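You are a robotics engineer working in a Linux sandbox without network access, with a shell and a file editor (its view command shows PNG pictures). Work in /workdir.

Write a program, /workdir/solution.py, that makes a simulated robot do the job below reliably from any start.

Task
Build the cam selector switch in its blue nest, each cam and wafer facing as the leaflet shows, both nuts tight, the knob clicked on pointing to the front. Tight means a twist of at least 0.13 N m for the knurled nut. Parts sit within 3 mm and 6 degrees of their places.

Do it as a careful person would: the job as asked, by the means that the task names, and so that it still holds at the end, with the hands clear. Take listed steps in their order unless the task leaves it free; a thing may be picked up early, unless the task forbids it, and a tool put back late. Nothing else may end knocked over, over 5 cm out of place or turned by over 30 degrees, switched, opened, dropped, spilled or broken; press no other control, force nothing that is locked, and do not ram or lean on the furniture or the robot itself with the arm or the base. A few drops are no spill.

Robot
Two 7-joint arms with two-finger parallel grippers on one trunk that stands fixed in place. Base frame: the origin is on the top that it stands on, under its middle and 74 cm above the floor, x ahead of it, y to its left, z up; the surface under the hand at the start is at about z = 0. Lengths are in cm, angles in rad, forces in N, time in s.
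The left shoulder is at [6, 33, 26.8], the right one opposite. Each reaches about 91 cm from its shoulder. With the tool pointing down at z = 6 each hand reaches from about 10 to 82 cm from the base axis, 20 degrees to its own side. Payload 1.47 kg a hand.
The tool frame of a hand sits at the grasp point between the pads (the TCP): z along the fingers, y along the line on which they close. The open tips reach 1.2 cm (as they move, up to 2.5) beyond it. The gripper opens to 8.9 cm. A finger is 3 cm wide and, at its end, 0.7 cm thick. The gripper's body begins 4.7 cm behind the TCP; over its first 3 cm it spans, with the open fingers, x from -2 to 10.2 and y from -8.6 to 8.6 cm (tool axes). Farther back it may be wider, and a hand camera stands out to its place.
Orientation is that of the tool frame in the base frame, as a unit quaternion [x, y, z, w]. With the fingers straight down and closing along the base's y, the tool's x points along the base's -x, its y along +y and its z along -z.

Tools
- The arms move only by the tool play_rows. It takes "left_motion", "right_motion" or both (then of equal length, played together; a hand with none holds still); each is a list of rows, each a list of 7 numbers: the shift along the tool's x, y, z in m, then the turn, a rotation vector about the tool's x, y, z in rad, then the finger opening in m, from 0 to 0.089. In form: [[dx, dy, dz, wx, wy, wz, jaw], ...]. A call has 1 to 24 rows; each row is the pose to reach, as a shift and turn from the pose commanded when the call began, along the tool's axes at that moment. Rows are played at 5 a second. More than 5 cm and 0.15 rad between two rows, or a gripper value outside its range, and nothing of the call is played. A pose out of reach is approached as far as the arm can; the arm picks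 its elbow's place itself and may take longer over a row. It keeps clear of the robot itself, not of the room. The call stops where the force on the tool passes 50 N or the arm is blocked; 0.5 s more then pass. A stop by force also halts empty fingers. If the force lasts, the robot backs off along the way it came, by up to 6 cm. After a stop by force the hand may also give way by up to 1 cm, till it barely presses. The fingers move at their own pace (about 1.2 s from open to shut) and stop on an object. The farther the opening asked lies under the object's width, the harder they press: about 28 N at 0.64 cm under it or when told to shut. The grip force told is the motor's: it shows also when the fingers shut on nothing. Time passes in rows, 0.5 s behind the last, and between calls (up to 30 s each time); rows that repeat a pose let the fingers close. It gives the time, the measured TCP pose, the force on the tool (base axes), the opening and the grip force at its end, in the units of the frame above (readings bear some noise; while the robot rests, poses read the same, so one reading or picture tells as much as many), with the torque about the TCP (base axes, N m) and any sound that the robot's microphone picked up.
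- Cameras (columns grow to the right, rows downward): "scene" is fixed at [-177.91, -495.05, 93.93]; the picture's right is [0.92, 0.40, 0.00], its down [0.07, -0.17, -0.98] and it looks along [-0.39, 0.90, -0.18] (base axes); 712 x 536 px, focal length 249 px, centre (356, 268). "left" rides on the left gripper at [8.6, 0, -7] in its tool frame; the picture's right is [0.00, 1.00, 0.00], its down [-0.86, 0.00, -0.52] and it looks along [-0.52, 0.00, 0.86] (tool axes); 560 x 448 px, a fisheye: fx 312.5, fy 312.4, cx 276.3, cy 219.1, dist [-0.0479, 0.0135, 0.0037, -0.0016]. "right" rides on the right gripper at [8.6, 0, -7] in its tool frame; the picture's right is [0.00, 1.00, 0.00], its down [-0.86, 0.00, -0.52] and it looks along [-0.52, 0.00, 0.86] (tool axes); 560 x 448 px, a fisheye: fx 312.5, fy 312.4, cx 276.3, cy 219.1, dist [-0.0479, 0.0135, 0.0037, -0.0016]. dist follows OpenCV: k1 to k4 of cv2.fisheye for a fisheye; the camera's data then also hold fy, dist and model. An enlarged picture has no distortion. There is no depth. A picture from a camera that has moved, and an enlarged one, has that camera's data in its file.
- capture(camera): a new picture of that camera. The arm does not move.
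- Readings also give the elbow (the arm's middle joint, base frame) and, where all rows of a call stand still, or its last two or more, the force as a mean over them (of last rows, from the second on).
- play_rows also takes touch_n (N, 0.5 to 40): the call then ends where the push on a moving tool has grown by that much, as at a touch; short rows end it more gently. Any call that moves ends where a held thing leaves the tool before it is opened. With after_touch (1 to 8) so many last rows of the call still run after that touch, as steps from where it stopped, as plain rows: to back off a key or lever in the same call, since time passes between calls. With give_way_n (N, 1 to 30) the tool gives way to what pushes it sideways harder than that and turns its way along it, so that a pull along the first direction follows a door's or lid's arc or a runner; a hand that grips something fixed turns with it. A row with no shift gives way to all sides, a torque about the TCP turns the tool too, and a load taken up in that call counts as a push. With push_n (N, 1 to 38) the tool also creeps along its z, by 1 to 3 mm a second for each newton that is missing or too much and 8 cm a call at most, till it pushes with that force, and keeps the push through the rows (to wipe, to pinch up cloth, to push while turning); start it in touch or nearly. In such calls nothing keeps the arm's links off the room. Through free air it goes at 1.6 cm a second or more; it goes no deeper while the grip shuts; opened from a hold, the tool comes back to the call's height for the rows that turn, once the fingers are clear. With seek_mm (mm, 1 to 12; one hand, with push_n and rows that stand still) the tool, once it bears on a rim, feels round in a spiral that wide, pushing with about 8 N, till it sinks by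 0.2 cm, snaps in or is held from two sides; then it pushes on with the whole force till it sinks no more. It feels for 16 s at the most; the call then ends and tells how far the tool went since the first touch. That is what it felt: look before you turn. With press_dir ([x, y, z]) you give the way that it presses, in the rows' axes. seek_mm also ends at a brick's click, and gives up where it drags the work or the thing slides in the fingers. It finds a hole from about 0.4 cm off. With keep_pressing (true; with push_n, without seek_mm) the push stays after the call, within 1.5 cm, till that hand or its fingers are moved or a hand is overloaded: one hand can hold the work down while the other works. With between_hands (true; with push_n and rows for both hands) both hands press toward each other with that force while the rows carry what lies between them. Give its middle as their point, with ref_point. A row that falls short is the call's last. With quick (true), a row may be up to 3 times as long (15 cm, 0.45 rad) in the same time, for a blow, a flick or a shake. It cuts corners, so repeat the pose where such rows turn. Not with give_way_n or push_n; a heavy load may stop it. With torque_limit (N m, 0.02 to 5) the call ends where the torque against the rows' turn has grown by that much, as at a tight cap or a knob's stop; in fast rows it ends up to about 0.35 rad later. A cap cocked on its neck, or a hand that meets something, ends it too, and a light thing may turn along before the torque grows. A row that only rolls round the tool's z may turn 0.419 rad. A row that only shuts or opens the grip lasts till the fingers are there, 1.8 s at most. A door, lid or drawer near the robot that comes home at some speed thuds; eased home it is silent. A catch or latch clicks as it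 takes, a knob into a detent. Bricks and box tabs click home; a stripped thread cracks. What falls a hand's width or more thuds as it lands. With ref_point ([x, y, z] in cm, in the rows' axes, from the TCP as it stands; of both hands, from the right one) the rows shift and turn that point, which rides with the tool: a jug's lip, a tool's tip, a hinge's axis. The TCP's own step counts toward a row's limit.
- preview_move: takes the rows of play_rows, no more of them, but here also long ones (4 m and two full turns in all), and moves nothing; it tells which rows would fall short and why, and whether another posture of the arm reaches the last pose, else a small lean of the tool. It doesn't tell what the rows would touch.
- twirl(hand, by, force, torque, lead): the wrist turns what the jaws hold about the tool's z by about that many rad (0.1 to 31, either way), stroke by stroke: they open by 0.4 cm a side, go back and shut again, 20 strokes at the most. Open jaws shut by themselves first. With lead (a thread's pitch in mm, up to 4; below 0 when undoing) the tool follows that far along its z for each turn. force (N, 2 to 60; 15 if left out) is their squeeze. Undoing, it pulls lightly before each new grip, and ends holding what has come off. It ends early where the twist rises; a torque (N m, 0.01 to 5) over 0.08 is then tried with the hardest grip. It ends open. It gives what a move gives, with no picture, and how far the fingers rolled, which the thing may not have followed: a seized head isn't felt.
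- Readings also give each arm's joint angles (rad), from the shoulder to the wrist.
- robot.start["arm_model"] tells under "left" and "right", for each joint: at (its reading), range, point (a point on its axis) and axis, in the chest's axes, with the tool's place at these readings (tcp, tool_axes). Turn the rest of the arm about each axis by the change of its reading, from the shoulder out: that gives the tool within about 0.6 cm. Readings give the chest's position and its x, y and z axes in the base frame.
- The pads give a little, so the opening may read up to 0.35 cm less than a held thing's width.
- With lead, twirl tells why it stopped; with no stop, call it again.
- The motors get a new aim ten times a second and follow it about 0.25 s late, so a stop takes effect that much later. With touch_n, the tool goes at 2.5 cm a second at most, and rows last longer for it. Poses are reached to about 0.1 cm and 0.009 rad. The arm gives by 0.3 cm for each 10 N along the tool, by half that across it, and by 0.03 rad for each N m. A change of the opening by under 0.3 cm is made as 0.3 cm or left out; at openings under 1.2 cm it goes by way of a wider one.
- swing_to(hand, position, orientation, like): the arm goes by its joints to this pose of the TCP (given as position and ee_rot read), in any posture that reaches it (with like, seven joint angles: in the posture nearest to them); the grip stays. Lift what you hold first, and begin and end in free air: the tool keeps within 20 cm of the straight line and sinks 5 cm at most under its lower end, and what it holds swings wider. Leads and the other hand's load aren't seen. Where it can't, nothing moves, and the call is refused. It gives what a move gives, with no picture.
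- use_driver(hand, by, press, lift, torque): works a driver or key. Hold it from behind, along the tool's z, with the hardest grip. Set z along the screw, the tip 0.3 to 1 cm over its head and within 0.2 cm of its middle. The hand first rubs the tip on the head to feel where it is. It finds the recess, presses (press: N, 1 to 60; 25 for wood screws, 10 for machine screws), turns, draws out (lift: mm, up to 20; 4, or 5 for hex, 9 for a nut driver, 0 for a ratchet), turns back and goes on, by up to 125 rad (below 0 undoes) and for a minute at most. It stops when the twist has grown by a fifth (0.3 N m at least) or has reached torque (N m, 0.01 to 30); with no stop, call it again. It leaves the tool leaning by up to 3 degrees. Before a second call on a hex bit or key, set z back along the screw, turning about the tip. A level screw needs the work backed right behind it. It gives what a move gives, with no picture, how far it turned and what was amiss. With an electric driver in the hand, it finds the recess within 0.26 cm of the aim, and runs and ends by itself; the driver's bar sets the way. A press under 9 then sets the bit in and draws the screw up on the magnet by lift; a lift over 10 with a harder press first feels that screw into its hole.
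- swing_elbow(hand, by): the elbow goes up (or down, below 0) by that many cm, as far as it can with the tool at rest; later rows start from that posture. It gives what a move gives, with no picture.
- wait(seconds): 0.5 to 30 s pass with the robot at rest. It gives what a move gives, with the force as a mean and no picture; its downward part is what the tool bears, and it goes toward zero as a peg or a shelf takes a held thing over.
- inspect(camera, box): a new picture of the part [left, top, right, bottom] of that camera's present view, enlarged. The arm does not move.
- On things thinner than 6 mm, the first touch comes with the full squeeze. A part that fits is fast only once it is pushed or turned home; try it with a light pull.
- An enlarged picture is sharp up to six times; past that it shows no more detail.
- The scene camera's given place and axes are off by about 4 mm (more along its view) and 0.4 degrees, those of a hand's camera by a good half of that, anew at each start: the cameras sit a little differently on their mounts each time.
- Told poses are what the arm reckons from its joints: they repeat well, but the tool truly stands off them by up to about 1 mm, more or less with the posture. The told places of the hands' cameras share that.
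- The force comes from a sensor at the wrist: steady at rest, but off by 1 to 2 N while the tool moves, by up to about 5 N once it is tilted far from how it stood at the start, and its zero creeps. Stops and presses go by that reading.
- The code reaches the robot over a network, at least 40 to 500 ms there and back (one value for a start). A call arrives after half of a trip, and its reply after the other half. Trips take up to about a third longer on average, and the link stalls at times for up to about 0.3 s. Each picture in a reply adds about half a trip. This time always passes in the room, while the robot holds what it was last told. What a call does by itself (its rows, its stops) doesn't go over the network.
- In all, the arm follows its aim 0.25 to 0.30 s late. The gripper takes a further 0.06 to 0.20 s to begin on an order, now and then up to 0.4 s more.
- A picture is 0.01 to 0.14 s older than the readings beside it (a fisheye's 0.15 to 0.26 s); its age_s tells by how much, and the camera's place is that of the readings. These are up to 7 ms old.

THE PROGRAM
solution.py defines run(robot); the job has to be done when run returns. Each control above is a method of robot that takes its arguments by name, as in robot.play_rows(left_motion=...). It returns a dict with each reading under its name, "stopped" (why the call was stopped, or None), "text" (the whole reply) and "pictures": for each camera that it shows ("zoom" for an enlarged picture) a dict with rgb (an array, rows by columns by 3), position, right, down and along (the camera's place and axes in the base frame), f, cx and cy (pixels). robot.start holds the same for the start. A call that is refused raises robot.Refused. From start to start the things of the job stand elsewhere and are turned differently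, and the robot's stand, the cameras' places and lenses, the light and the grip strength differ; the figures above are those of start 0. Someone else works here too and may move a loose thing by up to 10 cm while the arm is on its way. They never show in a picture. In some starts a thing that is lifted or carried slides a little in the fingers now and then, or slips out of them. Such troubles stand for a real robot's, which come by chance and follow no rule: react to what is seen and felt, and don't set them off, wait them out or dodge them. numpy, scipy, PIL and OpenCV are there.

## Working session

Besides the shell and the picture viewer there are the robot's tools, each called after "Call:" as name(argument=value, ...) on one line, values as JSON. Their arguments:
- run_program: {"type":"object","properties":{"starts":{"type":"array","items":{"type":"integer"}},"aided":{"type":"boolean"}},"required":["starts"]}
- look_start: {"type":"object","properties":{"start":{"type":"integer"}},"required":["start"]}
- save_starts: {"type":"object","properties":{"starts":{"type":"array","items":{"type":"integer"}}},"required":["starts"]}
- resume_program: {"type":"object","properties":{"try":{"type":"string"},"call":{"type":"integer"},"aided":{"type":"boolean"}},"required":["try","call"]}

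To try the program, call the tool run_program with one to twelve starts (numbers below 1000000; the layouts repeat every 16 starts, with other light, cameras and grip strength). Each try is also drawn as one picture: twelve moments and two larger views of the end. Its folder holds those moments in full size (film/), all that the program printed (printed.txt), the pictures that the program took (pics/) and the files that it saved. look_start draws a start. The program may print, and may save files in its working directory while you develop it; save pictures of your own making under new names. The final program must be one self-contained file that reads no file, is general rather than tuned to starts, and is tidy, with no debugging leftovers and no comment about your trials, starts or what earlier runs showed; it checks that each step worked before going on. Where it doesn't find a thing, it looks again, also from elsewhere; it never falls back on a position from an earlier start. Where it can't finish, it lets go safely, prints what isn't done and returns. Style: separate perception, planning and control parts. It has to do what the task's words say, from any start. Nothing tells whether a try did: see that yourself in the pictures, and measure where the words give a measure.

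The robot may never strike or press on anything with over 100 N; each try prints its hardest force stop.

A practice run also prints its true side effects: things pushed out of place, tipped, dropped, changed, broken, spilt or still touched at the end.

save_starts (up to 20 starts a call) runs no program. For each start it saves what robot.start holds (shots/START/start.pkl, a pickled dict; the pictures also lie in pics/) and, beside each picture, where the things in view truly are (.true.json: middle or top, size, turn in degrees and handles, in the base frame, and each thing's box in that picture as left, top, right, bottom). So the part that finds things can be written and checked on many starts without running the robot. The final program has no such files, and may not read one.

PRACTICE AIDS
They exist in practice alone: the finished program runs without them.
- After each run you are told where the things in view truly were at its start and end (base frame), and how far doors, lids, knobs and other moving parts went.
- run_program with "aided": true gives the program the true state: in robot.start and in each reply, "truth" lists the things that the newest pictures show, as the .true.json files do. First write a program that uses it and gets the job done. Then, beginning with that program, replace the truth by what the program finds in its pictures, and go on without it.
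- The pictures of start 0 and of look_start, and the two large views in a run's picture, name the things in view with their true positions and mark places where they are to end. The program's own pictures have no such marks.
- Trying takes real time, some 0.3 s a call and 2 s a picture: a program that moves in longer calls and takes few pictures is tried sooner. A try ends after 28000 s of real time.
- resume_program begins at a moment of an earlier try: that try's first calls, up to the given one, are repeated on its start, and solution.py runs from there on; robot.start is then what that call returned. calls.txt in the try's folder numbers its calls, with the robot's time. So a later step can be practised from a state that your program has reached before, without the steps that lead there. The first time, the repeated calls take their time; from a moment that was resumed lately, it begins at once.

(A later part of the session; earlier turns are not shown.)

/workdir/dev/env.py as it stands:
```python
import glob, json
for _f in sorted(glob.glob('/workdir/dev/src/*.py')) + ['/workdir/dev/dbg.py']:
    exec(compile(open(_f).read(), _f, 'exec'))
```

```bash
cd /workdir; grep -h -B2 "TROUBLE the .* arm did not get to the nest" runs/026_start5[4-7]/log.txt | cut -c1-330 | head -8; echo; awk '/PICK knob/{c++} c==1' runs/026_start49/log.txt | grep "held\|anchor\|lift\|snap\|stopped" | cut -c1-180 | head -20; echo;  awk '/PICK nut/{c++} c>=1' runs/026_start58/log.txt | grep "PICK\|held\|anchor\|lift\|snap" | cut -c1-150 | head -50
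```

```text
     r t 550.0 [24.420 31.490 5.000 | yaw -173.34 tilt 5.80 0.80] miss [-0.019  0.004  0.016] F [-0.1 -0.2 -0.2] Mz 0.01 gap 8.19 
     r t 552.9 [24.950 15.840 5.780 | yaw -175.75 tilt 5.59 0.55] miss [  0.357 -23.88    9.244] F [-0.3  0.2 -0.4] Mz 0.01 gap 4.48 stopped in row 7 (right hand): the held thing left the tool; the commanded pose is now the measured one
TROUBLE the right arm did not get to the nest
--
     r t 274.2 [16.030 3.860 5.680 | yaw -92.75 tilt 0.00 0.16] miss [-0.014 -0.063 -0.049] F [-0.3  0.1 -0.8] Mz 0.0 gap 4.9 
     r t 277.4 [24.710 -9.350 15.580 | yaw -91.21 tilt 0.24 0.08] miss [ 8.63  -5.797  0.041] F [ 0.1  0.4 -0.1] Mz 0.01 gap 2.88 stopped in row 10 (right hand): the held thing left the tool; the commanded pose is now the measured one heard: thud
TROUBLE the right arm did not get to the nest
--

     snap s045_pick
  held share 0.92 change [ 0.011 -0.14  -0.11  -0.006 -0.008  0.01 ] dev [0.017 0.005 0.017 0.005 0.004 0.006]
  anchor [30.466 -12.985 1.231 | yaw -92.49 tilt 0.18 0.01] share 0.95 dev [0.013 0.01  0.016 0.004 0.005 0.003]
     snap s046_over
     r t 779.3 [30.650 -13.020 14.060 | yaw 177.36 tilt -0.13 -0.46] miss [-0.002  0.016 -0.131] F [-0.4 -0.2 -0.3] Mz -0.01 gap 3.61 stopped in row 12 (right hand): the force on t
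  lift 0.0 left 0.93 side [ 0.021 -0.002]
  held share 0.91 change [-0.009 -0.023 -0.014 -0.005  0.003  0.002] dev [0.016 0.005 0.017 0.005 0.004 0.006]
  anchor [30.465 -12.977 1.241 | yaw -92.50 tilt 0.22 0.03] share 0.95 dev [0.013 0.01  0.016 0.004 0.005 0.003]
     snap s047_over
     r t 785.9 [30.660 -12.970 14.080 | yaw 176.79 tilt -0.24 -0.45] miss [-0.006 -0.023 -0.126] F [-0.2 -0.2 -0.3] Mz -0.01 gap 3.61 stopped in row 12 (right hand): the force on t
  lift 0.0 left 0.93 side [-0.03  -0.016]
  held share 0.92 change [-0.009 -0.008 -0.009 -0.001  0.004  0.001] dev [0.016 0.005 0.017 0.005 0.004 0.006]
  anchor [30.473 -12.990 1.242 | yaw -92.49 tilt 0.23 0.05] share 0.95 dev [0.013 0.01  0.016 0.004 0.005 0.003]
     snap s048_over
     r t 792.7 [30.650 -12.990 14.090 | yaw 176.79 tilt -0.35 -0.10] miss [-0.033 -0.007 -0.127] F [-0.1 -0.1 -0.4] Mz -0.01 gap 3.61 stopped in row 12 (right hand): the force on t
  lift 0.0 left 0.93 side [-0.004 -0.035]
     r t 797.2 [34.720 -33.180 6.220 | yaw 131.69 tilt -0.72 0.07] miss [ 0.123 -0.054 -0.096] F [ 0.4 -0.1 -0.2] Mz -0.02 gap 0.0 stopped in row 11 (right hand): the held thing le
     snap s049_around
     snap s050_around
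     snap s051_around

PICK nut left [35.827 5.595 0.057 | yaw 0.00 tilt 0.00 0.00] hold [0.000 0.000 2.850 | yaw 0.00 tilt 0.00 0.00] lean 0.0 cost 2.4
     snap s036_pick
  held share 1.00 change [ 0.002 -0.002  0.009 -0.002  0.028 -0.   ] dev [0.01  0.051 0.053 0.012 0.014 0.   ]
  anchor [30.475 17.065 1.236 | yaw -90.37 tilt 0.11 -0.10] share 0.96 dev [0.009 0.014 0.033 0.004 0.004 0.002]
     snap s037_over
  lift 0.0 left 0.88 side [ 0.013 -0.027]
  held share 1.00 change [-0.032 -0.002  0.018 -0.002  0.013 -0.   ] dev [0.01  0.052 0.053 0.012 0.014 0.   ]
  anchor [30.470 17.042 1.231 | yaw -90.42 tilt 0.03 -0.04] share 0.96 dev [0.008 0.015 0.033 0.004 0.004 0.002]
     snap s038_over
  lift 0.0 left 0.55 side [-0.043  0.01 ]
     snap s039_seat
PICK nut left [40.576 9.289 0.050 | yaw 0.00 tilt 0.00 0.00] hold [0.000 0.000 2.850 | yaw 180.00 tilt 0.00 0.00] lean 0.0 cost 2.1
     snap s040_pick
  held share 1.00 change [ 0.012  0.017  0.021  0.009 -0.021 -0.   ] dev [0.007 0.037 0.039 0.009 0.011 0.   ]
  anchor [30.507 17.003 1.233 | yaw -92.48 tilt 0.06 -0.02] share 0.96 dev [0.005 0.029 0.031 0.003 0.001 0.001]
     snap s041_over
  lift 0.0 left 0.97 side [0.008 0.013]
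  held share 1.00 change [ 0.036  0.004  0.023 -0.001 -0.027  0.   ] dev [0.007 0.039 0.038 0.009 0.011 0.   ]
  anchor [30.522 17.022 1.253 | yaw -92.45 tilt 0.02 -0.05] share 0.98 dev [0.005 0.031 0.032 0.003 0.002 0.001]
     snap s042_over
  lift 0.0 left 1.03 side [0.053 0.033]
  held share 1.00 change [ 0.03   0.001  0.03   0.001 -0.006  0.   ] dev [0.007 0.04  0.037 0.009 0.011 0.   ]
  anchor [30.533 16.968 1.270 | yaw -92.44 tilt 0.01 0.04] share 0.99 dev [0.006 0.032 0.032 0.003 0.003 0.001]
     snap s043_over
  lift 0.0 left 1.03 side [ 0.032 -0.024]
  held share 0.98 change [ 0.047  0.001  0.022 -0.002 -0.01  -0.   ] dev [0.03  0.027 0.038 0.01  0.01  0.   ]
PICK nut left [32.973 -1.485 0.161 | yaw -137.47 tilt -0.07 0.12] hold [0.000 0.000 2.850 | yaw 0.00 tilt 0.00 0.00] lean 0.0 cost 2.2
     snap s044_pick
  held share 0.97 change [-0.018  0.005 -0.006 -0.    -0.005 -0.   ] dev [0.011 0.05  0.053 0.012 0.015 0.   ]
  anchor [30.517 17.022 1.235 | yaw -92.40 tilt 0.05 -0.07] share 0.92 dev [0.007 0.009 0.023 0.002 0.002 0.002]
     snap s045_over
  lift 0.0 left 0.93 side [-0.016  0.017]
  held share 0.95 change [ 0.01   0.005 -0.009 -0.001 -0.003 -0.   ] dev [0.011 0.05  0.054 0.012 0.015 0.   ]
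  anchor [30.507 16.963 1.214 | yaw -92.12 tilt 0.02 0.02] share 0.92 dev [0.007 0.009 0.024 0.003 0.002 0.002]
     snap s046_over
  lift 0.0 left 0.98 side [-0.002 -0.02 ]
  held share 0.96 change [-0.002  0.004 -0.001 -0.     0.    -0.   ] dev [0.011 0.05  0.054 0.013 0.015 0.   ]
  anchor [30.496 17.021 1.210 | yaw -92.18 tilt 0.00 -0.17] share 0.93 dev [0.007 0.009 0.022 0.002 0.002 0.002]
     snap s047_over
  lift 0.0 left 1.02 side [0.055 0.01 ]
  held share 0.98 change [-0.02  -0.005  0.016 -0.001  0.004 -0.   ] dev [0.006 0.036 0.038 0.009 0.011 0.   ]
PICK nut left [33.004 -1.427 0.046 | yaw -91.98 tilt 0.07 -0.35] hold [0.000 0.000 2.850 | yaw 0.00 tilt 0.00 0.00] lean 0.0 cost 1.8
     snap s048_pick
  held share 0.95 change [-0.001  0.006  0.023 -0.    -0.006 -0.   ] dev [0.011 0.051 0.053 0.012 0.015 0.   ]
  anchor [30.506 16.955 1.206 | yaw -92.13 tilt 0.00 -0.01] share 0.92 dev [0.007 0.009 0.024 0.003 0.002 0.002]
     snap s049_over
  lift 0.0 left 1.01 side [0.028 0.014]
  held share 0.93 change [-0.     0.005 -0.003 -0.    -0.001 -0.   ] dev [0.011 0.05  0.054 0.013 0.015 0.   ]
  anchor [30.508 16.957 1.200 | yaw -92.14 tilt -0.01 0.07] share 0.92 dev [0.007 0.009 0.023 0.003 0.002 0.002]
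     snap s050_over
```

```bash
cd /workdir; wc -l dev/src/*.py; cat dev/build.sh; cat dev/dbg.py
```

```text
   89 dev/src/00_head.py
  223 dev/src/10_shapes.py
  202 dev/src/20_fit.py
  217 dev/src/22_detect.py
   81 dev/src/24_scene.py
  206 dev/src/30_kin.py
  214 dev/src/32_plan.py
  194 dev/src/40_arm.py
  433 dev/src/50_job.py
 1859 total
#!/bin/bash
# usage: build.sh [extra dev files] | build.sh final
cd /workdir
if [ "$1" = final ]; then cat dev/src/*.py | grep -v DBG > solution.py
else cat dev/src/*.py dev/dbg.py "$@" > solution.py; fi
python3 -m py_compile solution.py && wc -l solution.py
import pickle as _pk
np.set_printoptions(precision=3, suppress=True, linewidth=160)
def keep(pic, name, **extra):
    _pk.dump(dict(data=pic.data, tool=pic.tool, opening=pic.opening, correction=inverse(pic.told) @ pic.pose, **extra), open(name + '.pkl', 'wb'))
def load(name):
    d = _pk.load(open(name, 'rb')); p = Picture(d['data'], d['tool'], d['opening'], d['correction']); p.extra = d; return p
def overlay(pic, items, others=(), scale=1):
    im = cv2.resize(pic.data['rgb'][:, :, ::-1].copy(), None, fx=scale, fy=scale, interpolation=cv2.INTER_CUBIC)
    for k, (shape, pose) in enumerate(items):
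        pts, px, n = edge_samples(pic, shape, pose, others)
        for u in px:
            cv2.circle(im, tuple(((u + 0.5) * scale * 16 - 8).round().astype(int)), 14, [(255, 0, 255), (0, 255, 255), (255, 255, 0)][k % 3], -1, cv2.LINE_AA, 4)
    return im
def tile(ims, cols, path):
    h = max(i.shape[0] for i in ims); w = max(i.shape[1] for i in ims)
    W = np.zeros((h * ((len(ims) + cols - 1) // cols), w * cols, 3), np.uint8)
    for k, i in enumerate(ims): W[k // cols * h:k // cols * h + i.shape[0], k % cols * w:k % cols * w + i.shape[1]] = i
    cv2.imwrite(path, W)
def show(pose):
    if pose[2, 2] < -0.3: pose = pose @ DOWN
    return '[%.3f %.3f %.3f | yaw %.2f tilt %.2f %.2f]' % (*pose[:3, 3], np.degrees(yaw_of(pose)), np.degrees(pose[0, 2]), np.degrees(pose[1, 2]))
import os as _os
_LOG = open('log.txt', 'w') if not _os.path.exists('/workdir/dev/env.py') or _os.getcwd() != '/workdir' else None
def log(*a):
    if _LOG: print(*a, file=_LOG, flush=True)
_SNAPS = [0]
def snap(name, pic, items, others=()):
    _SNAPS[0] += 1; name = 's%03d_%s' % (_SNAPS[0], name); log('     snap', name)
    oth = [o for o in others if not any(o[1] is i[1] for i in items)]
    im = cv2.resize(pic.data['rgb'][:, :, ::-1].copy(), None, fx=1, fy=1)
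    for k, (shape, pose) in enumerate(items):
        pts, px, n = edge_samples(pic, shape, pose, [o for o in others if o[1] is not pose])
        for u in px: cv2.circle(im, tuple((u * 16).round().astype(int)), 14, [(255, 0, 255), (0, 255, 255), (255, 255, 0)][k % 3], -1, cv2.LINE_AA, 4)
    cv2.imwrite(name + '.jpg', im, [cv2.IMWRITE_JPEG_QUALITY, 92])
    nm = {id(v): k for k, v in SHAPES.items()}
    keep(pic, name, items=[(nm[id(s)], p) for s, p in items], others=[(nm[id(s)], p) for s, p in others])
```

```bash
cd /workdir; cat dev/src/00_head.py dev/src/10_shapes.py
```

```text
"""Builds the cam selector switch in its nest with two arms and their hand cameras.

Lengths are in cm and angles in rad. A pose is a 4 x 4 matrix in the base frame.
The file has five parts: geometry, shapes, perception, planning and control.
"""
import itertools
from dataclasses import dataclass, replace

import cv2
import numpy as np
from scipy import fft, ndimage
from scipy.sparse import csgraph
from scipy.spatial import ConvexHull
from scipy.spatial.transform import Rotation

# ======================================================================================
# Geometry
# ======================================================================================


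def wrap(angle):
    return (angle + np.pi) % (2 * np.pi) - np.pi


def rot_z(angle):
    c, s, o = np.cos(angle), np.sin(angle), np.zeros(np.shape(angle))
    return np.stack([c, -s, o, s, c, o, o, o, o + 1], -1).reshape(o.shape + (3, 3))


def rot_y(angle):
    c, s, o = np.cos(angle), np.sin(angle), np.zeros(np.shape(angle))
    return np.stack([c, o, s, o, o + 1, o, -s, o, c], -1).reshape(o.shape + (3, 3))


def frame(position=(0, 0, 0), rotation=np.eye(3)):
    pose = np.eye(4)
    pose[:3, :3], pose[:3, 3] = rotation, position
    return pose


def level(x=0.0, y=0.0, z=0.0, yaw=0.0):
    return frame((x, y, z), rot_z(yaw))


def twist(six):
    """The pose given by a shift and a rotation vector."""
    return frame(six[:3], Rotation.from_rotvec(six[3:]).as_matrix())


def untwist(pose):
    return np.r_[pose[:3, 3], Rotation.from_matrix(pose[:3, :3]).as_rotvec()]


def inverse(pose):
    return frame(-pose[:3, :3].T @ pose[:3, 3], pose[:3, :3].T)


def apply(pose, points):
    return np.asarray(points, float) @ pose[:3, :3].T + pose[:3, 3]


def raised(pose, height):
    return level(z=height) @ pose


def yaw_of(pose):
    return np.arctan2(pose[1, 0] - pose[0, 1], pose[0, 0] + pose[1, 1])


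def tilt_of(pose):
    return np.arccos(np.clip(pose[2, 2], -1, 1))


def flattened(pose):
    return level(*pose[:3, 3], yaw_of(pose))


def apart(a, b):
    """Level distance between two poses."""
    return np.linalg.norm(a[:2, 3] - b[:2, 3])


def unit(vectors):
    return vectors / np.maximum(np.linalg.norm(vectors, axis=-1, keepdims=True), 1e-9)


DOWN = frame(rotation=np.diag([-1.0, 1.0, -1.0]))  # tool pointing down, its camera toward -x


# ======================================================================================
# Shapes: the parts, the furniture and the gripper as convex solids and drawn outlines
# ======================================================================================


class Solid:
    """A convex body with its edges and the faces that meet in them."""

    def __init__(self, corners):
        corners = np.asarray(corners, float)
        hull = ConvexHull(corners)
        self.corners = corners[hull.vertices]
        self.planes = np.unique(hull.equations.round(6), axis=0)
        edges = [(*corners[np.delete(hull.simplices[i], k)], hull.equations[i, :3], hull.equations[j, :3])
                 for i, others in enumerate(hull.neighbors) for k, j in enumerate(others)
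                 if i < j and hull.equations[i, :3] @ hull.equations[j, :3] < 0.9999]
        self.edges = np.array(edges)

    def distance(self, points):
        """A lower bound of the distance; below 0 inside."""
        return (points @ self.planes[:, :3].T + self.planes[:, 3]).max(-1)

    def hides(self, points, eye, margin):
        """Whether the body, grown by the margin, stands between the points and the eye."""
        outside = points @ self.planes[:, :3].T + self.planes[:, 3] - margin
        rate = (eye - points) @ self.planes[:, :3].T
        rate = np.where(np.abs(rate) < 1e-9, 1e-9, rate)
        crossing = -outside / rate
        enters = np.where(rate < 0, crossing, 0).max(1)
        leaves = np.where(rate > 0, crossing, 1).min(1)
        return np.maximum(enters, 0) < np.minimum(leaves, 1)


def rectangle(x0, x1, y0, y1):
    return np.array([(x0, y0), (x1, y0), (x1, y1), (x0, y1)], float)


def circle(radius, x=0.0, y=0.0, sides=24):
    angles = np.arange(sides) * 2 * np.pi / sides
    return np.c_[x + radius * np.cos(angles), y + radius * np.sin(angles)]


def at_height(outline, z):
    return np.c_[outline, np.full(len(outline), z)]


def loft(*sections):
    return Solid(np.vstack([at_height(outline, z) for outline, z in sections]))


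def prism(outline, z0, z1):
    return loft((outline, z0), (outline, z1))


def box(x0, x1, y0, y1, z0, z1):
    return prism(rectangle(x0, x1, y0, y1), z0, z1)


def square(half):
    return rectangle(-half, half, -half, half)


class Shape:
    """A rigid thing: solids, marks on its upper faces, and bulk whose edges are not matched."""

    def __init__(self, solids, marks=(), bulk=(), spacing=0.15):
        self.solids = list(solids) + list(bulk)
        self.corners = np.vstack([solid.corners for solid in self.solids])
        self.low, self.high = self.corners.min(0), self.corners.max(0)
        self.radius = np.linalg.norm(self.corners[:, :2], axis=1).max()
        self.middle = (self.low + self.high) / 2
        self.extent = np.linalg.norm(self.corners - self.middle, axis=1).max()
        cloud = np.vstack([self._sample(solid.edges, spacing)[:, 0] for solid in self.solids] + [self.corners])
        self.cloud = cloud[np.unique((cloud / spacing).round(), axis=0, return_index=True)[1]]
        up = np.array([0, 0, 1.0])
        samples = [self._sample([(a, b, up, up) for a, b in zip(mark, np.roll(mark, -1, 0))], spacing)
                   for mark in marks]
        for solid in solids:
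            own = self._sample(solid.edges, spacing)
            for other in self.solids:
                if other is not solid:
                    own = own[other.distance(own[:, 0]) > 0.02]
            samples.append(own)
        samples = np.concatenate(samples) if samples else np.zeros((0, 4, 3))
        self.points, self.tangents, self.faces = samples[:, 0], samples[:, 1], samples[:, 2:]
        bend = (self.faces[:, 0] * self.faces[:, 1]).sum(1)
        self.drawn = (bend < 0.75) | (bend > 0.99999)

    @staticmethod
    def _sample(edges, spacing):
        samples = []
        for a, b, first, second in edges:
            count = max(1, round(np.linalg.norm(b - a) / spacing))
            samples += [(a + (b - a) * (k + 0.5) / count, unit(b - a), first, second) for k in range(count)]
        return np.array(samples)

    def distance(self, points):
        return np.min([solid.distance(points) for solid in self.solids], axis=0)

    def hides(self, points, eye, margin):
        return np.any([solid.hides(points, eye, margin) for solid in self.solids], axis=0)

    def seen_from(self, eye):
        """Which edge samples show from a point given in the shape's own frame."""
        facing = (self.faces * unit(eye - self.points)[:, None]).sum(2) > 0
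        shown = np.flatnonzero((facing[:, 0] != facing[:, 1]) | (facing.all(1) & self.drawn))
        return shown[~self.hides(self.points[shown], eye, -0.01)]


# Each part's frame lies under its axis, on its lowest face. In the finished switch x runs
# along the line of the studs to the viewer's right, and -y is the front.
STUD_X = 3.3
LAYER = 1.1
CAM_HEIGHT = 1.07
NUT_HEIGHT = 1.08
KNOB_HEIGHT = 2.0
PLATE_THICKNESS = 0.22
NEST_TOP = 1.2
DECK_TOP = 2.84
STUD_TOP = 8.5
SHAFT_TOP = 10.2
SIDES = (-1, 1)


def nest_shape():
    bolts = [(5.5 * i, 4.0 * j) for i in SIDES for j in SIDES]
    slab = rectangle(-6.5, 6.5, -5.0, 5.0)
    top = rectangle(-6.305, 6.305, -4.805, 4.805)
    walls = [box(-2.9, 2.7, -2.2, 2.2, NEST_TOP, NEST_TOP + 1.2)]
    heads = [prism(circle(0.42, x, y, 12), NEST_TOP + 0.1, NEST_TOP + 0.48) for x, y in bolts]
    return Shape([loft((slab, 0.15), (slab, NEST_TOP - 0.2), (top, NEST_TOP))],
                 [at_height(circle(0.528, x, y), NEST_TOP + 0.05) for x, y in bolts], walls + heads, 0.3)


def base_shape():
    """The bulb lies behind it, along +y."""
    deck = loft((rectangle(-4.1, 4.1, -2.2, 2.2), DECK_TOP - 0.04), (rectangle(-4.06, 4.06, -2.16, 2.16), DECK_TOP))
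    shaft = loft((square(0.3), DECK_TOP), (square(0.3), SHAFT_TOP - 0.3), (square(0.155), SHAFT_TOP))
    studs = [prism(circle(0.23, i * STUD_X), DECK_TOP, STUD_TOP - 1.2) for i in SIDES]
    threads = [loft((circle(0.25, i * STUD_X), STUD_TOP - 1.2), (circle(0.25, i * STUD_X), STUD_TOP - 0.13),
                    (circle(0.15, i * STUD_X), STUD_TOP)) for i in SIDES]
    bulb = Solid([(i * 2.92, y, z) for i in SIDES for y, z in circle(0.2, 3.7, 0.46, 12)])
    return Shape([deck, shaft, *studs, *threads, bulb], bulk=[box(-2.2, 2.2, -1.7, 1.7, 0, DECK_TOP - 0.1)])


def cam_shape():
    """The lobe points along x."""
    half = np.array([(0.5, 0.96), (1.75, 0.305), (1.826, 0.12)])
    return Shape([prism(circle(1.155), 0, CAM_HEIGHT), prism(np.r_[half, half * (1, -1)], 0, CAM_HEIGHT)],
                 [at_height(square(0.335), CAM_HEIGHT), at_height(circle(0.2, 1.42, sides=12), CAM_HEIGHT + 0.01)],
                 spacing=0.08)


def wafer_shape():
    """The tabs point along -y."""
    ends = [box(i * 2.42, i * 4.1, -2.43, 2.43, 0, LAYER) for i in SIDES]
    bars = [box(-2.42, 2.42, j * 2.075, j * 2.43, 0, LAYER) for j in SIDES]
    tabs = [box(i * 2.68, i * 3.33, -3.46, -2.43, 0.53, 0.6) for i in SIDES]
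    springs = [box(i * 2.15, i * 2.42, -1.45, 1.45, 0.2, 0.95) for i in SIDES]
    return Shape(ends + bars + tabs, [at_height(circle(0.3, i * STUD_X, sides=16), LAYER) for i in SIDES], springs)


def plate_shape():
    sheet = box(-4.1, 4.1, -2.43, 2.43, 0, PLATE_THICKNESS)
    lips = [box(-2.0, 2.0, j * 2.29, j * 2.435, PLATE_THICKNESS, 0.83) for j in SIDES]
    holes = [at_height(circle(0.31, i * STUD_X, sides=16), PLATE_THICKNESS) for i in SIDES]
    return Shape([sheet, prism(circle(0.675), PLATE_THICKNESS, 1.42), *lips], holes + [at_height(circle(0.475), 1.42)])


def nut_shape():
    return Shape([prism(circle(0.97), 0.27, NUT_HEIGHT)], [at_height(circle(0.29, sides=16), NUT_HEIGHT)],
                 [prism(circle(0.5, sides=12), 0, 0.24)], 0.08)


def knob_shape():
    """The pointer lies along -y."""
    return Shape([prism(circle(1.746, sides=36), 0, KNOB_HEIGHT), box(-0.128, 0.128, -1.865, -0.21, 0.2, 2.06)],
                 spacing=0.1)


def stand_shape():
    """The small H-shaped stand that is bolted down beside the nest."""
    return Shape([box(i * 2.0, i * 2.81, -1.79, 1.79, 0, 0.97) for i in SIDES] + [box(-2, 2, -0.75, 0.75, 0, 0.2)],
                 bulk=[box(-1.4, 1.4, -0.4, 0.4, 0.2, 0.65)])


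def leaflet_shape():
    """An easel; its frame lies in the middle of its front edge."""
    easel = Solid([(i * 21.0, y, z) for i in SIDES for y, z in ((0, 0), (15.3, 26.5), (19.3, 0))])
    return Shape([], bulk=[easel], spacing=0.5)


SHAPES = {"nest": nest_shape(), "base": base_shape(), "cam": cam_shape(), "wafer": wafer_shape(),
          "plate": plate_shape(), "nut": nut_shape(), "knob": knob_shape(), "stand": stand_shape(),
          "leaflet": leaflet_shape(),
          "pillar": Shape([], bulk=[prism(circle(6.3), 0, 1.2), prism(circle(4.6, sides=12), 0, 30)], spacing=0.5),
          "pole": Shape([], bulk=[prism(circle(4.8), 0, 8), prism(circle(2.5, -2, sides=8), 8, 30)], spacing=0.5)}

CAMERA_MOUNT = frame((8.575, 0, -7), rot_y(-0.5435) @ rot_z(np.pi / 2))
PALM = (-2.2, 2.2, -5.2, 5.2, -12, -4.7)
CAMERA_BOX = (2.0, 10.3, -4.0, 4.0, -12, -4.7)
WRIST_BOX = (-5.0, 5.0, -7.0, 7.0, -20, -8.0)
WIDEST = 8.9


def tip_reach(opening):
    """How far the finger tips stand beyond the TCP; they move on a 5.5 cm link."""
    return np.sqrt(5.5 ** 2 - (opening / 2 - 0.9) ** 2) - 3.0


def finger_boxes(opening):
    """The fingers and their links in the tool frame, each as x0, x1, y0, y1, z0, z1."""
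    y, z = opening / 2, tip_reach(opening)
    half = [(1.5, y, y + 0.7, z - 4.3, z), (1.0, y, y + 1.35, z - 4.3, z - 1.05),
            (1.0, y, y + 1.7, z - 5.2, z - 3.9), (0.8, y + 0.5, y + 4.3, z - 8.0, z - 5.2)]
    return [(-x, x, j * y0, j * y1, z0, z1) for x, y0, y1, z0, z1 in half for j in SIDES]


def gripper_shape(opening):
    """What of the gripper its camera can see."""
    return Shape([], bulk=[box(*b) for b in finger_boxes(opening) + [PALM]], spacing=9.0)
```

```bash
cd /workdir; cat dev/src/50_job.py | head -520
```

```text
class Scout:
    """Takes the cameras about to keep the scene up to date."""

    STATIONS = [(38, 47, np.pi), (24, 47, np.pi - 0.5), (24, 10, np.pi), (38, 16, 0.1)]
    SHIFTS = (0, 5, -5)

    def __init__(self, arms, scene):
        self.arms, self.scene = arms, scene

    def _survey(self, shift):
        """Pictures of the whole bench, each with the arm that took it."""
        pictures = []
        for arm in sorted(self.arms, key=lambda arm: arm.parked):
            arm.jaw = WIDEST
            for x, y, yaw in self.STATIONS:
                if arm.travel(level(x - abs(shift), (y + shift) * arm.side, 31, yaw * arm.side) @ DOWN):
                    pictures.append((arm, arm.look()))
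        return pictures

    @staticmethod
    def _viewpoint(arm, place, height, turn=0.0):
        """An upright tool pose over or near the place, where the hand has room; the camera looks inward."""
        shoulder = arm.kinematics.shoulder[:2]
        outward = np.array([np.clip(place[0, 3], 20, 42), place[1, 3]]) - shoulder
        spot = shoulder + unit(outward) * np.clip(np.linalg.norm(outward), 27, 60)
        return level(*spot, height, np.arctan2(outward[1], outward[0]) + np.pi + turn) @ DOWN

    def _calibrate(self, arm):
        """Finds how the camera sits on its mount, by rolling the hand over the nest."""
        nest = self.scene.named("nest")[0]
        high, low = (self._viewpoint(arm, nest.pose, height) for height in (TRANSIT, STUD_TOP + 1.7))
        if not arm.travel(high, low):
            return False
        views = []
        for height, rolls in ((high[2, 3], (0, -1.6, 1.6)), (low[2, 3], (1.6, -1.6))):
            arm.move(raised(arm.aim, height - arm.aim[2, 3]))
            views.append([])
            for roll in rolls:
                arm.roll_to(roll)
                arm.move(arm.aim)
                views[-1].append(arm.zoom(apply(nest.pose, nest.shape.corners), 0.8))
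        correction, fit = fit_camera(*views, nest.pose)
        log('calibrated', arm.hand, untwist(correction), show(fit.pose), fit.share)  # DBG
        if fit.share > 0.7:
            arm.correction, nest.pose = correction, fit.pose
        return fit.share > 0.7

    def prepare(self):
        """Finds the nest and the leaflet, calibrates both cameras, and finds the parts."""
        pictures = [(arm, arm.picture_from(arm.lens)) for arm in self.arms]
        for arm in self.arms:
            arm.rise(30)
        for shift in self.SHIFTS:
            pictures += self._survey(shift)
            if self.scene.find_furniture([picture for _, picture in pictures]):
                break
        else:
            raise Trouble("the nest or the leaflet was not found")
        for arm in sorted(self.arms, key=lambda arm: arm.parked):
            if not (self._calibrate(arm) or self._calibrate(arm)):
                raise Trouble(f"the {arm.hand} camera could not be calibrated")
        for arm, picture in pictures:
            picture.pose = picture.told @ arm.correction
        self.scene.find_parts([picture for _, picture in pictures])
        for k, (_, p) in enumerate(pictures): keep(p, 'survey%d' % k)  # DBG

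    def look_around(self, arm, place):
        """Finds the parts near a place anew, from several sides."""
        arm.rise()
        arm.jaw = WIDEST
        pictures = [arm.look()]
        pictures += [arm.look() for turn in (0.9, -0.9) if arm.travel(self._viewpoint(arm, place, 27, turn))]
        x, y = place[:2, 3]
        self.scene.find_parts(pictures, (x - 18, x + 18, y - 18, y + 18))
        for p in pictures: snap('around', p, bodies(self.scene.loose))  # DBG

    def loose_parts(self, name):
        """The loose parts of that name; if none is known, the bench is searched again."""
        for shift in (*self.SHIFTS, None):
            parts = [thing for thing in self.scene.loose if thing.name == name]
            if parts or shift is None:
                break
            pictures = [picture for _, picture in self._survey(shift)]
            self.scene.find_parts(pictures)
            self.scene.ruled_out.clear()
            for p in pictures: snap('search', p, bodies(self.scene.loose))  # DBG
        if not parts:
            raise Lost(f"no {name} was found")
        return parts


class Handler:
    """Picks parts up, keeps track of them in the fingers, and sets them down."""

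    def __init__(self, scene, planner, scout):
        self.scene, self.planner, self.scout = scene, planner, scout

    def _close_look(self, arm, part, grasp):
        """Measures the part from just above it; returns the tool's pose for the grasp."""
        others = self.scene.besides(part)
        arm.move(backed(part.pose @ grasp.hold, 3.5), rest=1)
        picture = arm.zoom(apply(part.pose, part.shape.corners), 1.0)
        fit = fit_lying([picture], part, bodies(others, part.pose, 12))
        log('  lying', show(fit.pose), 'share %.2f' % fit.share); snap('pick', picture, [(part.shape, fit.pose)])  # DBG
        if fit.share < 0.72:
            self.scene.loose.remove(part)
            self.scene.ruled_out.append(part)
            self.scout.look_around(arm, part.pose)
            raise Trouble(f"the {part.name} is not where it was seen")
        turned, part.pose = abs(wrap(yaw_of(fit.pose) - yaw_of(part.pose))), fit.pose
        tool = part.pose @ grasp.hold
        if turned > 0.4 or Room(grasp.width, grasp.opening).nearest(tool, others)[0] < 0:
            raise Trouble(f"the {part.name} needs another grasp")
        if not arm.can_move([tool]):
            self.planner.failed.append((arm, tool))
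            raise Trouble(f"the {arm.hand} arm does not get down to the {part.name}")
        return tool

    def pick(self, plan):
        arm, part, grasp = plan.arm, plan.part, plan.grasp
        log('PICK', part.name, arm.hand, show(part.pose), 'hold', show(grasp.hold @ DOWN), 'lean', grasp.lean, 'cost %.1f' % plan.cost)  # DBG
        tool = part.pose @ grasp.hold
        arm.rise()
        arm.set_jaw(grasp.opening)
        if not arm.travel(at_transit(tool), tool):
            self.planner.failed.append((arm, tool))
            raise Trouble(f"the {arm.hand} arm did not get to the {part.name}")
        tool = self._close_look(arm, part, grasp)
        arrived = arm.move(backed(tool, 2.5)) and arm.move(tool, step=0.3, touch_n=5)
        if arrived:
            arm.set_jaw(0)
        if not arrived or not 0.7 * grasp.width - 0.1 < arm.opening < grasp.width + 0.25:
            self.planner.failed.append((arm, tool))
            arm.set_jaw(grasp.opening)
            self.scout.look_around(arm, part.pose)
            raise Trouble(f"the fingers did not get round the {part.name}")
        arm.load, arm.grasp, arm.hold = part, grasp, centred(inverse(part.pose) @ arm.tool, grasp.hold)
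        self.scene.loose.remove(part)
        back = -unit(arm.aim[:3, 2] * (1, 1, 0))
        lifts = [frame(out * back + (0, 0, up)) @ arm.aim for out, up in ((0, 3.0), (2, 3.0), (4, 2.5), (5, 1.5))]
        arm.move(next((lift for lift in lifts if arm.can_move([lift])), backed(arm.aim, 3.5)), step=0.75)
        self.check_load(arm)

    @staticmethod
    def check_load(arm):
        if arm.opening < 0.4 * arm.grasp.width:
            part, arm.load = arm.load, None
            print('DBG slipped', part.name, show(arm.tool), 't %.0f' % arm.reply['clock'])
            raise Slip(f"the {part.name} slipped out of the fingers", arm)

    def measure_load(self, arm, picture):
        """Finds how the part sits in the fingers; tells whether it was seen there."""
        fit = fit_held(picture, arm.load, arm.hold, bodies(self.scene.built))
        log('  held', 'share %.2f' % fit.share, 'change', untwist(arm.hold @ inverse(picture.tool) @ fit.pose), 'dev', fit.deviations)  # DBG
        if np.abs(untwist(arm.hold @ inverse(picture.tool) @ fit.pose) / [.2, .2, .2, .05, .05, .05]).max() > 1: print('DBG slid', arm.load.name, untwist(arm.hold @ inverse(picture.tool) @ fit.pose), '%.2f' % fit.share)
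        if fit.share > 0.6:
            arm.hold = inverse(fit.pose) @ arm.tool
        else: snap('heldbad', picture, [(arm.load.shape, fit.pose)])  # DBG
        return fit.share > 0.6

    @staticmethod
    def let_go(arm):
        part, arm.load = arm.load, None
        part.pose = arm.load_pose
        arm.set_jaw(arm.grasp.release)
        return part

    def put_down(self, arm, places):
        """Sets the held part on the bench, at the first of the places that the arm gets to."""
        for place in places:
            tool = place @ arm.hold
            arrived = arm.carry(raised(tool, 3), tool) and arm.move(arm.aim)
            self.check_load(arm)
            if arrived:
                self.measure_load(arm, arm.zoom(apply(arm.load_pose, arm.load.shape.corners), 1.0))
                arm.move(raised(place @ arm.hold, 1.0), step=1.0)
                arm.move(raised(place @ arm.hold, -0.1), step=0.2, touch_n=3)
                self.check_load(arm)
                self.scene.loose.append(self.let_go(arm))
                arm.rise()
                return
            self.planner.failed.append((arm, tool))
        raise Trouble(f"the {arm.load.name} could not be set down")

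    def move_aside(self, things):
        """Takes the first of the things that can be taken to an open spot."""
        for thing in things:
            plan = self.planner.transfer(thing, self.planner.free_places(thing, thing.pose))
            if plan:
                self.pick(plan)
                self.put_down(plan.arm, [plan.target])
                return
        self.scout.look_around(min(self.scout.arms, key=lambda arm: arm.parked), things[0].pose)
        raise Trouble(f"the {things[0].name} is out of reach")

    def unload(self, arm):
        """Sets down what is still in the fingers: on an open spot, or else where it was taken from."""
        self.put_down(arm, self.planner.set_down_places(arm)[:4] + [arm.load.pose])


class Builder:
    """Carries out the leaflet's steps."""

    NUT_OPENING = 2.4
    NUT_PITCH = 0.08

    def __init__(self, robot):
        kinematics = {hand: Kinematics(robot.start, hand) for hand in ("left", "right")}
        self.scene = Scene([one.shoulder for one in kinematics.values()])
        self.arms = left, right = [Arm(robot, hand, one, self.scene) for hand, one in kinematics.items()]
        left.partner, right.partner = right, left
        self.planner = Planner(self.scene, self.arms)
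        self.scout = Scout(self.arms, self.scene)
        self.handler = Handler(self.scene, self.planner, self.scout)

    @property
    def anchor(self):
        """The thing that the next part's seat is measured from."""
        return self.scene.built[0] if self.scene.built else self.scene.named("nest")[0]

    # ---- setting a part on

    def _line_up(self, arm, seat, height):
        """Holds the part at that height over its seat, and measures both till they agree."""
        anchor, shape = self.anchor, arm.load.shape
        top = anchor.shape.corners[anchor.shape.corners[:, 2] > anchor.shape.high[2] - 3]
        rigid = [anchor] + [thing for thing in self.scene.built if thing.kind == "nut"]
        for _ in range(4):
            over = raised(anchor.pose @ seat, height) @ arm.hold
            arm.move(over, rest=1)
            self.handler.check_load(arm)
            picture = arm.zoom(np.r_[apply(anchor.pose, top), apply(arm.load_pose, shape.corners)], 0.9)
            if not self.handler.measure_load(arm, picture):
                continue
            others = bodies(thing for thing in self.scene.built if thing not in rigid) + [(shape, arm.load_pose)]
            fit = fit_group(picture, bodies(rigid), others, (0.15, 0.15, 0.08, 0.005, 0.005, 0.025), 0.4,
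                            apply(anchor.pose, (0, 0, anchor.shape.high[2])))
            log('  anchor', show(fit.pose), 'share %.2f' % fit.share, 'dev', fit.deviations); snap('over', picture, [others[-1]] + [(t.shape, fit.pose @ inverse(anchor.pose) @ t.pose) for t in rigid], others)  # DBG
            if fit.share > 0.6:
                self.scene.move_anchor(anchor, fit.pose)
                change = untwist(inverse(over) @ raised(anchor.pose @ seat, height) @ arm.hold)
                if np.linalg.norm(change[:3]) < 0.5 and np.linalg.norm(change[3:]) < 0.06:
                    return
        raise Trouble(f"the {arm.load.name} could not be lined up")

    def _lower(self, arm, seat):
        """Lowers the part along its seat's axis, feeling for a catch; tells whether it got down."""
        first, last, rest = np.subtract(DESCENTS[arm.load.kind], (seat[2, 3], seat[2, 3], 0))
        target = self.anchor.pose @ seat

        def above(height):
            return target @ level(z=height) @ arm.hold

        lift = release_height(Room(arm.grasp.width, arm.grasp.release), above(0), self.scene.things)[0]
        if lift is None:
            raise Trouble(f"there is no room to let go of the {arm.load.name}")
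        end = max(lift, rest - 0.25) if rest else lift
        arm.heard_snap = False
        arm.move(above(first + 0.5), step=1.0)
        if arm.move(above(max(last - 0.6, end)), step=0.1, touch_n=4) and last - 0.6 > end:
            arm.move(above(end), step=0.3, touch_n=7)
        self.handler.check_load(arm)
        left = (inverse(target) @ arm.load_pose)[2, 3]
        log('  lift', lift, 'left %.2f' % left, 'side', (inverse(target) @ arm.load_pose)[:2, 3])  # DBG
        return left < max(lift, rest) + 0.25

    def _set_on(self, arm, seat):
        """Brings the held part onto its seat; where it catches, it is lifted and measured anew."""
        height = DESCENTS[arm.load.kind][0] - seat[2, 3] + 1.5
        tool = self.anchor.pose @ seat @ arm.hold
        arrived = arm.carry(raised(tool, height), raised(tool, 1))
        self.handler.check_load(arm)
        if not arrived:
            self.planner.failed.append((arm, tool))
            raise Trouble(f"the {arm.hand} arm did not get to the nest")
        for _ in range(3):
            self._line_up(arm, seat, height)
            if self._lower(arm, seat):
                return
            print('DBG caught', arm.load.name)
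            arm.move(raised(arm.aim, height - (inverse(self.anchor.pose @ seat) @ arm.load_pose)[2, 3]), step=0.5)
        raise Trouble(f"the {arm.load.name} did not go on")

    def _sits(self, arm, part, target, least):
        """Whether a picture shows at least that share of the part's edges at its seat."""
        arm.move(raised(arm.aim, max(0.0, NEST_TOP + SHAFT_TOP + 3.5 - arm.aim[2, 3])))
        arm.jaw = WIDEST
        arm.move(arm.aim, rest=2)
        picture = arm.zoom(apply(target, part.shape.corners), 1.0)
        turn = 0.06 * (part.kind != "nut")
        fit = fit_pose([picture], part.shape, target, (0.1, 0.1, 0.3, 0.01, 0.01, turn), 0.5, bodies(self.scene.built))
        off = untwist(inverse(target) @ fit.pose)
        log('  seated', 'share %.2f' % fit.share, off); snap('seat', picture, [(part.shape, fit.pose)], bodies(self.scene.built))  # DBG
        part.pose = flattened(fit.pose) if part.kind == "base" else target
        return fit.share > least and np.linalg.norm(off[:3]) < 0.35 and abs(off[5]) < 0.1

    # ---- fastening

    def _regrip(self, arm, roll):
        """Opens, rolls back to that angle and shuts on the nut; returns the twist that reads as none."""
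        arm.set_jaw(self.NUT_OPENING)
        arm.roll_to(roll)
        zero = arm.moment[2]
        arm.set_jaw(0)
        if arm.opening < 1.5:
            raise Trouble("the nut is not on its stud")
        return zero

    def _screw_down(self, arm, nut):
        """Turns the nut down its stud in long strokes, then tightens it while reading the twist."""
        arm.move(level(*nut.pose[:2, 3], arm.tool[2, 3], yaw_of(arm.aim @ DOWN)) @ DOWN)
        lowest = arm.aim[2, 3] - 0.55
        for _ in range(16):
            self._regrip(arm, -2.75)
            arm.roll(5.5, np.clip(arm.aim[2, 3] - lowest, 0, self.NUT_PITCH * 5.5 / (2 * np.pi)), torque_limit=0.08)
            if arm.stopped and self._tighten(arm):
                arm.set_jaw(self.NUT_OPENING)
                return
        arm.set_jaw(self.NUT_OPENING)
        raise Trouble("a nut did not get tight")

    def _tighten(self, arm):
        """Turns the nut on in small steps; tells whether it bears well over the twist that is asked."""
        twists = []
        for _ in range(3):
            zero = self._regrip(arm, -1.5)
            for _ in range(14):
                arm.roll(0.1)
                twists = sorted(twists + [arm.moment[2] - zero])
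                if len(twists) > 2 and twists[-2] > 0.185:
                    print('DBG tight', len(twists), np.array(twists[-4:]))
                    return True
            if twists[-2] < 0.08:
                break
        print('DBG twists', len(twists), np.array(twists[-4:]))
        return twists[-2] > 0.15

    def _press_home(self, arm, knob):
        """Presses on the knob with the shut fingers till it snaps in."""
        arm.set_jaw(0)
        top = level(*knob.pose[:2, 3], knob.pose[2, 3] + knob.shape.high[2] + tip_reach(0), yaw_of(arm.aim @ DOWN)) @ DOWN
        arm.move(raised(top, 1.0))
        unloaded = arm.force[2]
        arm.move(raised(top, -0.3), step=0.1, touch_n=4)
        for _ in range(14):
            if arm.heard_snap or arm.force[2] - unloaded > 41 or not arm.move(raised(arm.aim, -0.12)):
                break
        print('DBG pressed', arm.force, arm.heard_snap)
        arm.move(raised(top, 3.0), step=0.5)

    def _click_on(self, arm, knob):
        for _ in range(3):
            if not arm.heard_snap:
                self._press_home(arm, knob)
        if not arm.heard_snap:
            raise Lost("the knob did not click")

    # ---- the steps

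    def _plan(self, step, attempt):
        """The transfer for a step; or None, after a thing was first moved to where it is easier to take."""
        targets = [self.anchor.pose @ step.seat @ level(yaw=2 * np.pi * k / step.turns) for k in range(step.turns)]
        parts = sorted(self.scout.loose_parts(step.name), key=lambda part: apart(part.pose, self.anchor.pose))
        blocking = self.planner.lying_on(parts[0], targets[0])
        for part in () if blocking else parts:
            nut = part.kind == "nut"
            plan = self.planner.transfer(part, targets, 14 + 4 * attempt, 0.0 if nut else 0.25, nut)
            if plan:
                return plan
        self.handler.move_aside(blocking or parts + self.planner.in_the_way(parts[0]))
        return None

    def _build_in(self, plan):
        arm, part, seat = plan.arm, plan.part, inverse(self.anchor.pose) @ plan.target
        self.handler.pick(plan)
        try:
            self._set_on(arm, seat)
            self.handler.let_go(arm)
            least = 0.6
        except Slip:
            part.pose, least = arm.load_pose, 0.85
            if apart(part.pose, self.anchor.pose @ seat) > 1 or part.kind == "nut":
                raise
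        if part.kind == "nut":
            self._screw_down(arm, part)
        if not self._sits(arm, part, self.anchor.pose @ seat, least):
            raise Slip(f"the {part.name} is not at its seat", arm)
        self.scene.built.append(part)
        if part.kind == "knob":
            self._click_on(arm, part)
        print('DBG', part.name, 'seated', '%.0f s' % arm.reply['clock'])

    def _recover(self, trouble):
        """Frees the hands after something went wrong, and looks for a part that fell."""
        print(f"Trying again: {trouble}.")
        log(f"TROUBLE {trouble}")  # DBG
        if isinstance(trouble, Slip):
            self.scout.look_around(trouble.arm, trouble.arm.tool)
        for arm in self.arms:
            if arm.load:
                try:
                    self.handler.unload(arm)
                except Slip as slip:
                    self._recover(slip)

    def _carry_out(self, step):
        for attempt in range(12):
            try:
                plan = self._plan(step, attempt)
                if plan:
                    return self._build_in(plan)
            except Trouble as trouble:
                self._recover(trouble)
        raise Lost(f"the {step.name} could not be built in")

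    def run(self):
        try:
            self.scout.prepare()
            for step in STEPS:
                self._carry_out(step)
            print("The switch is built.")
        except (Trouble, Lost) as trouble:
            missing = [step.name for step in STEPS[len(self.scene.built):]]
            print(f"Not finished: {trouble}. Still to go on: {', '.join(missing) or 'nothing'}.")
        for arm in self.arms:
            if arm.load:
                arm.move(raised(arm.aim, -arm.load_pose[2, 3]), step=0.4, touch_n=3)
                self.handler.let_go(arm)
            arm.park()


def run(robot):
    Builder(robot).run()
```

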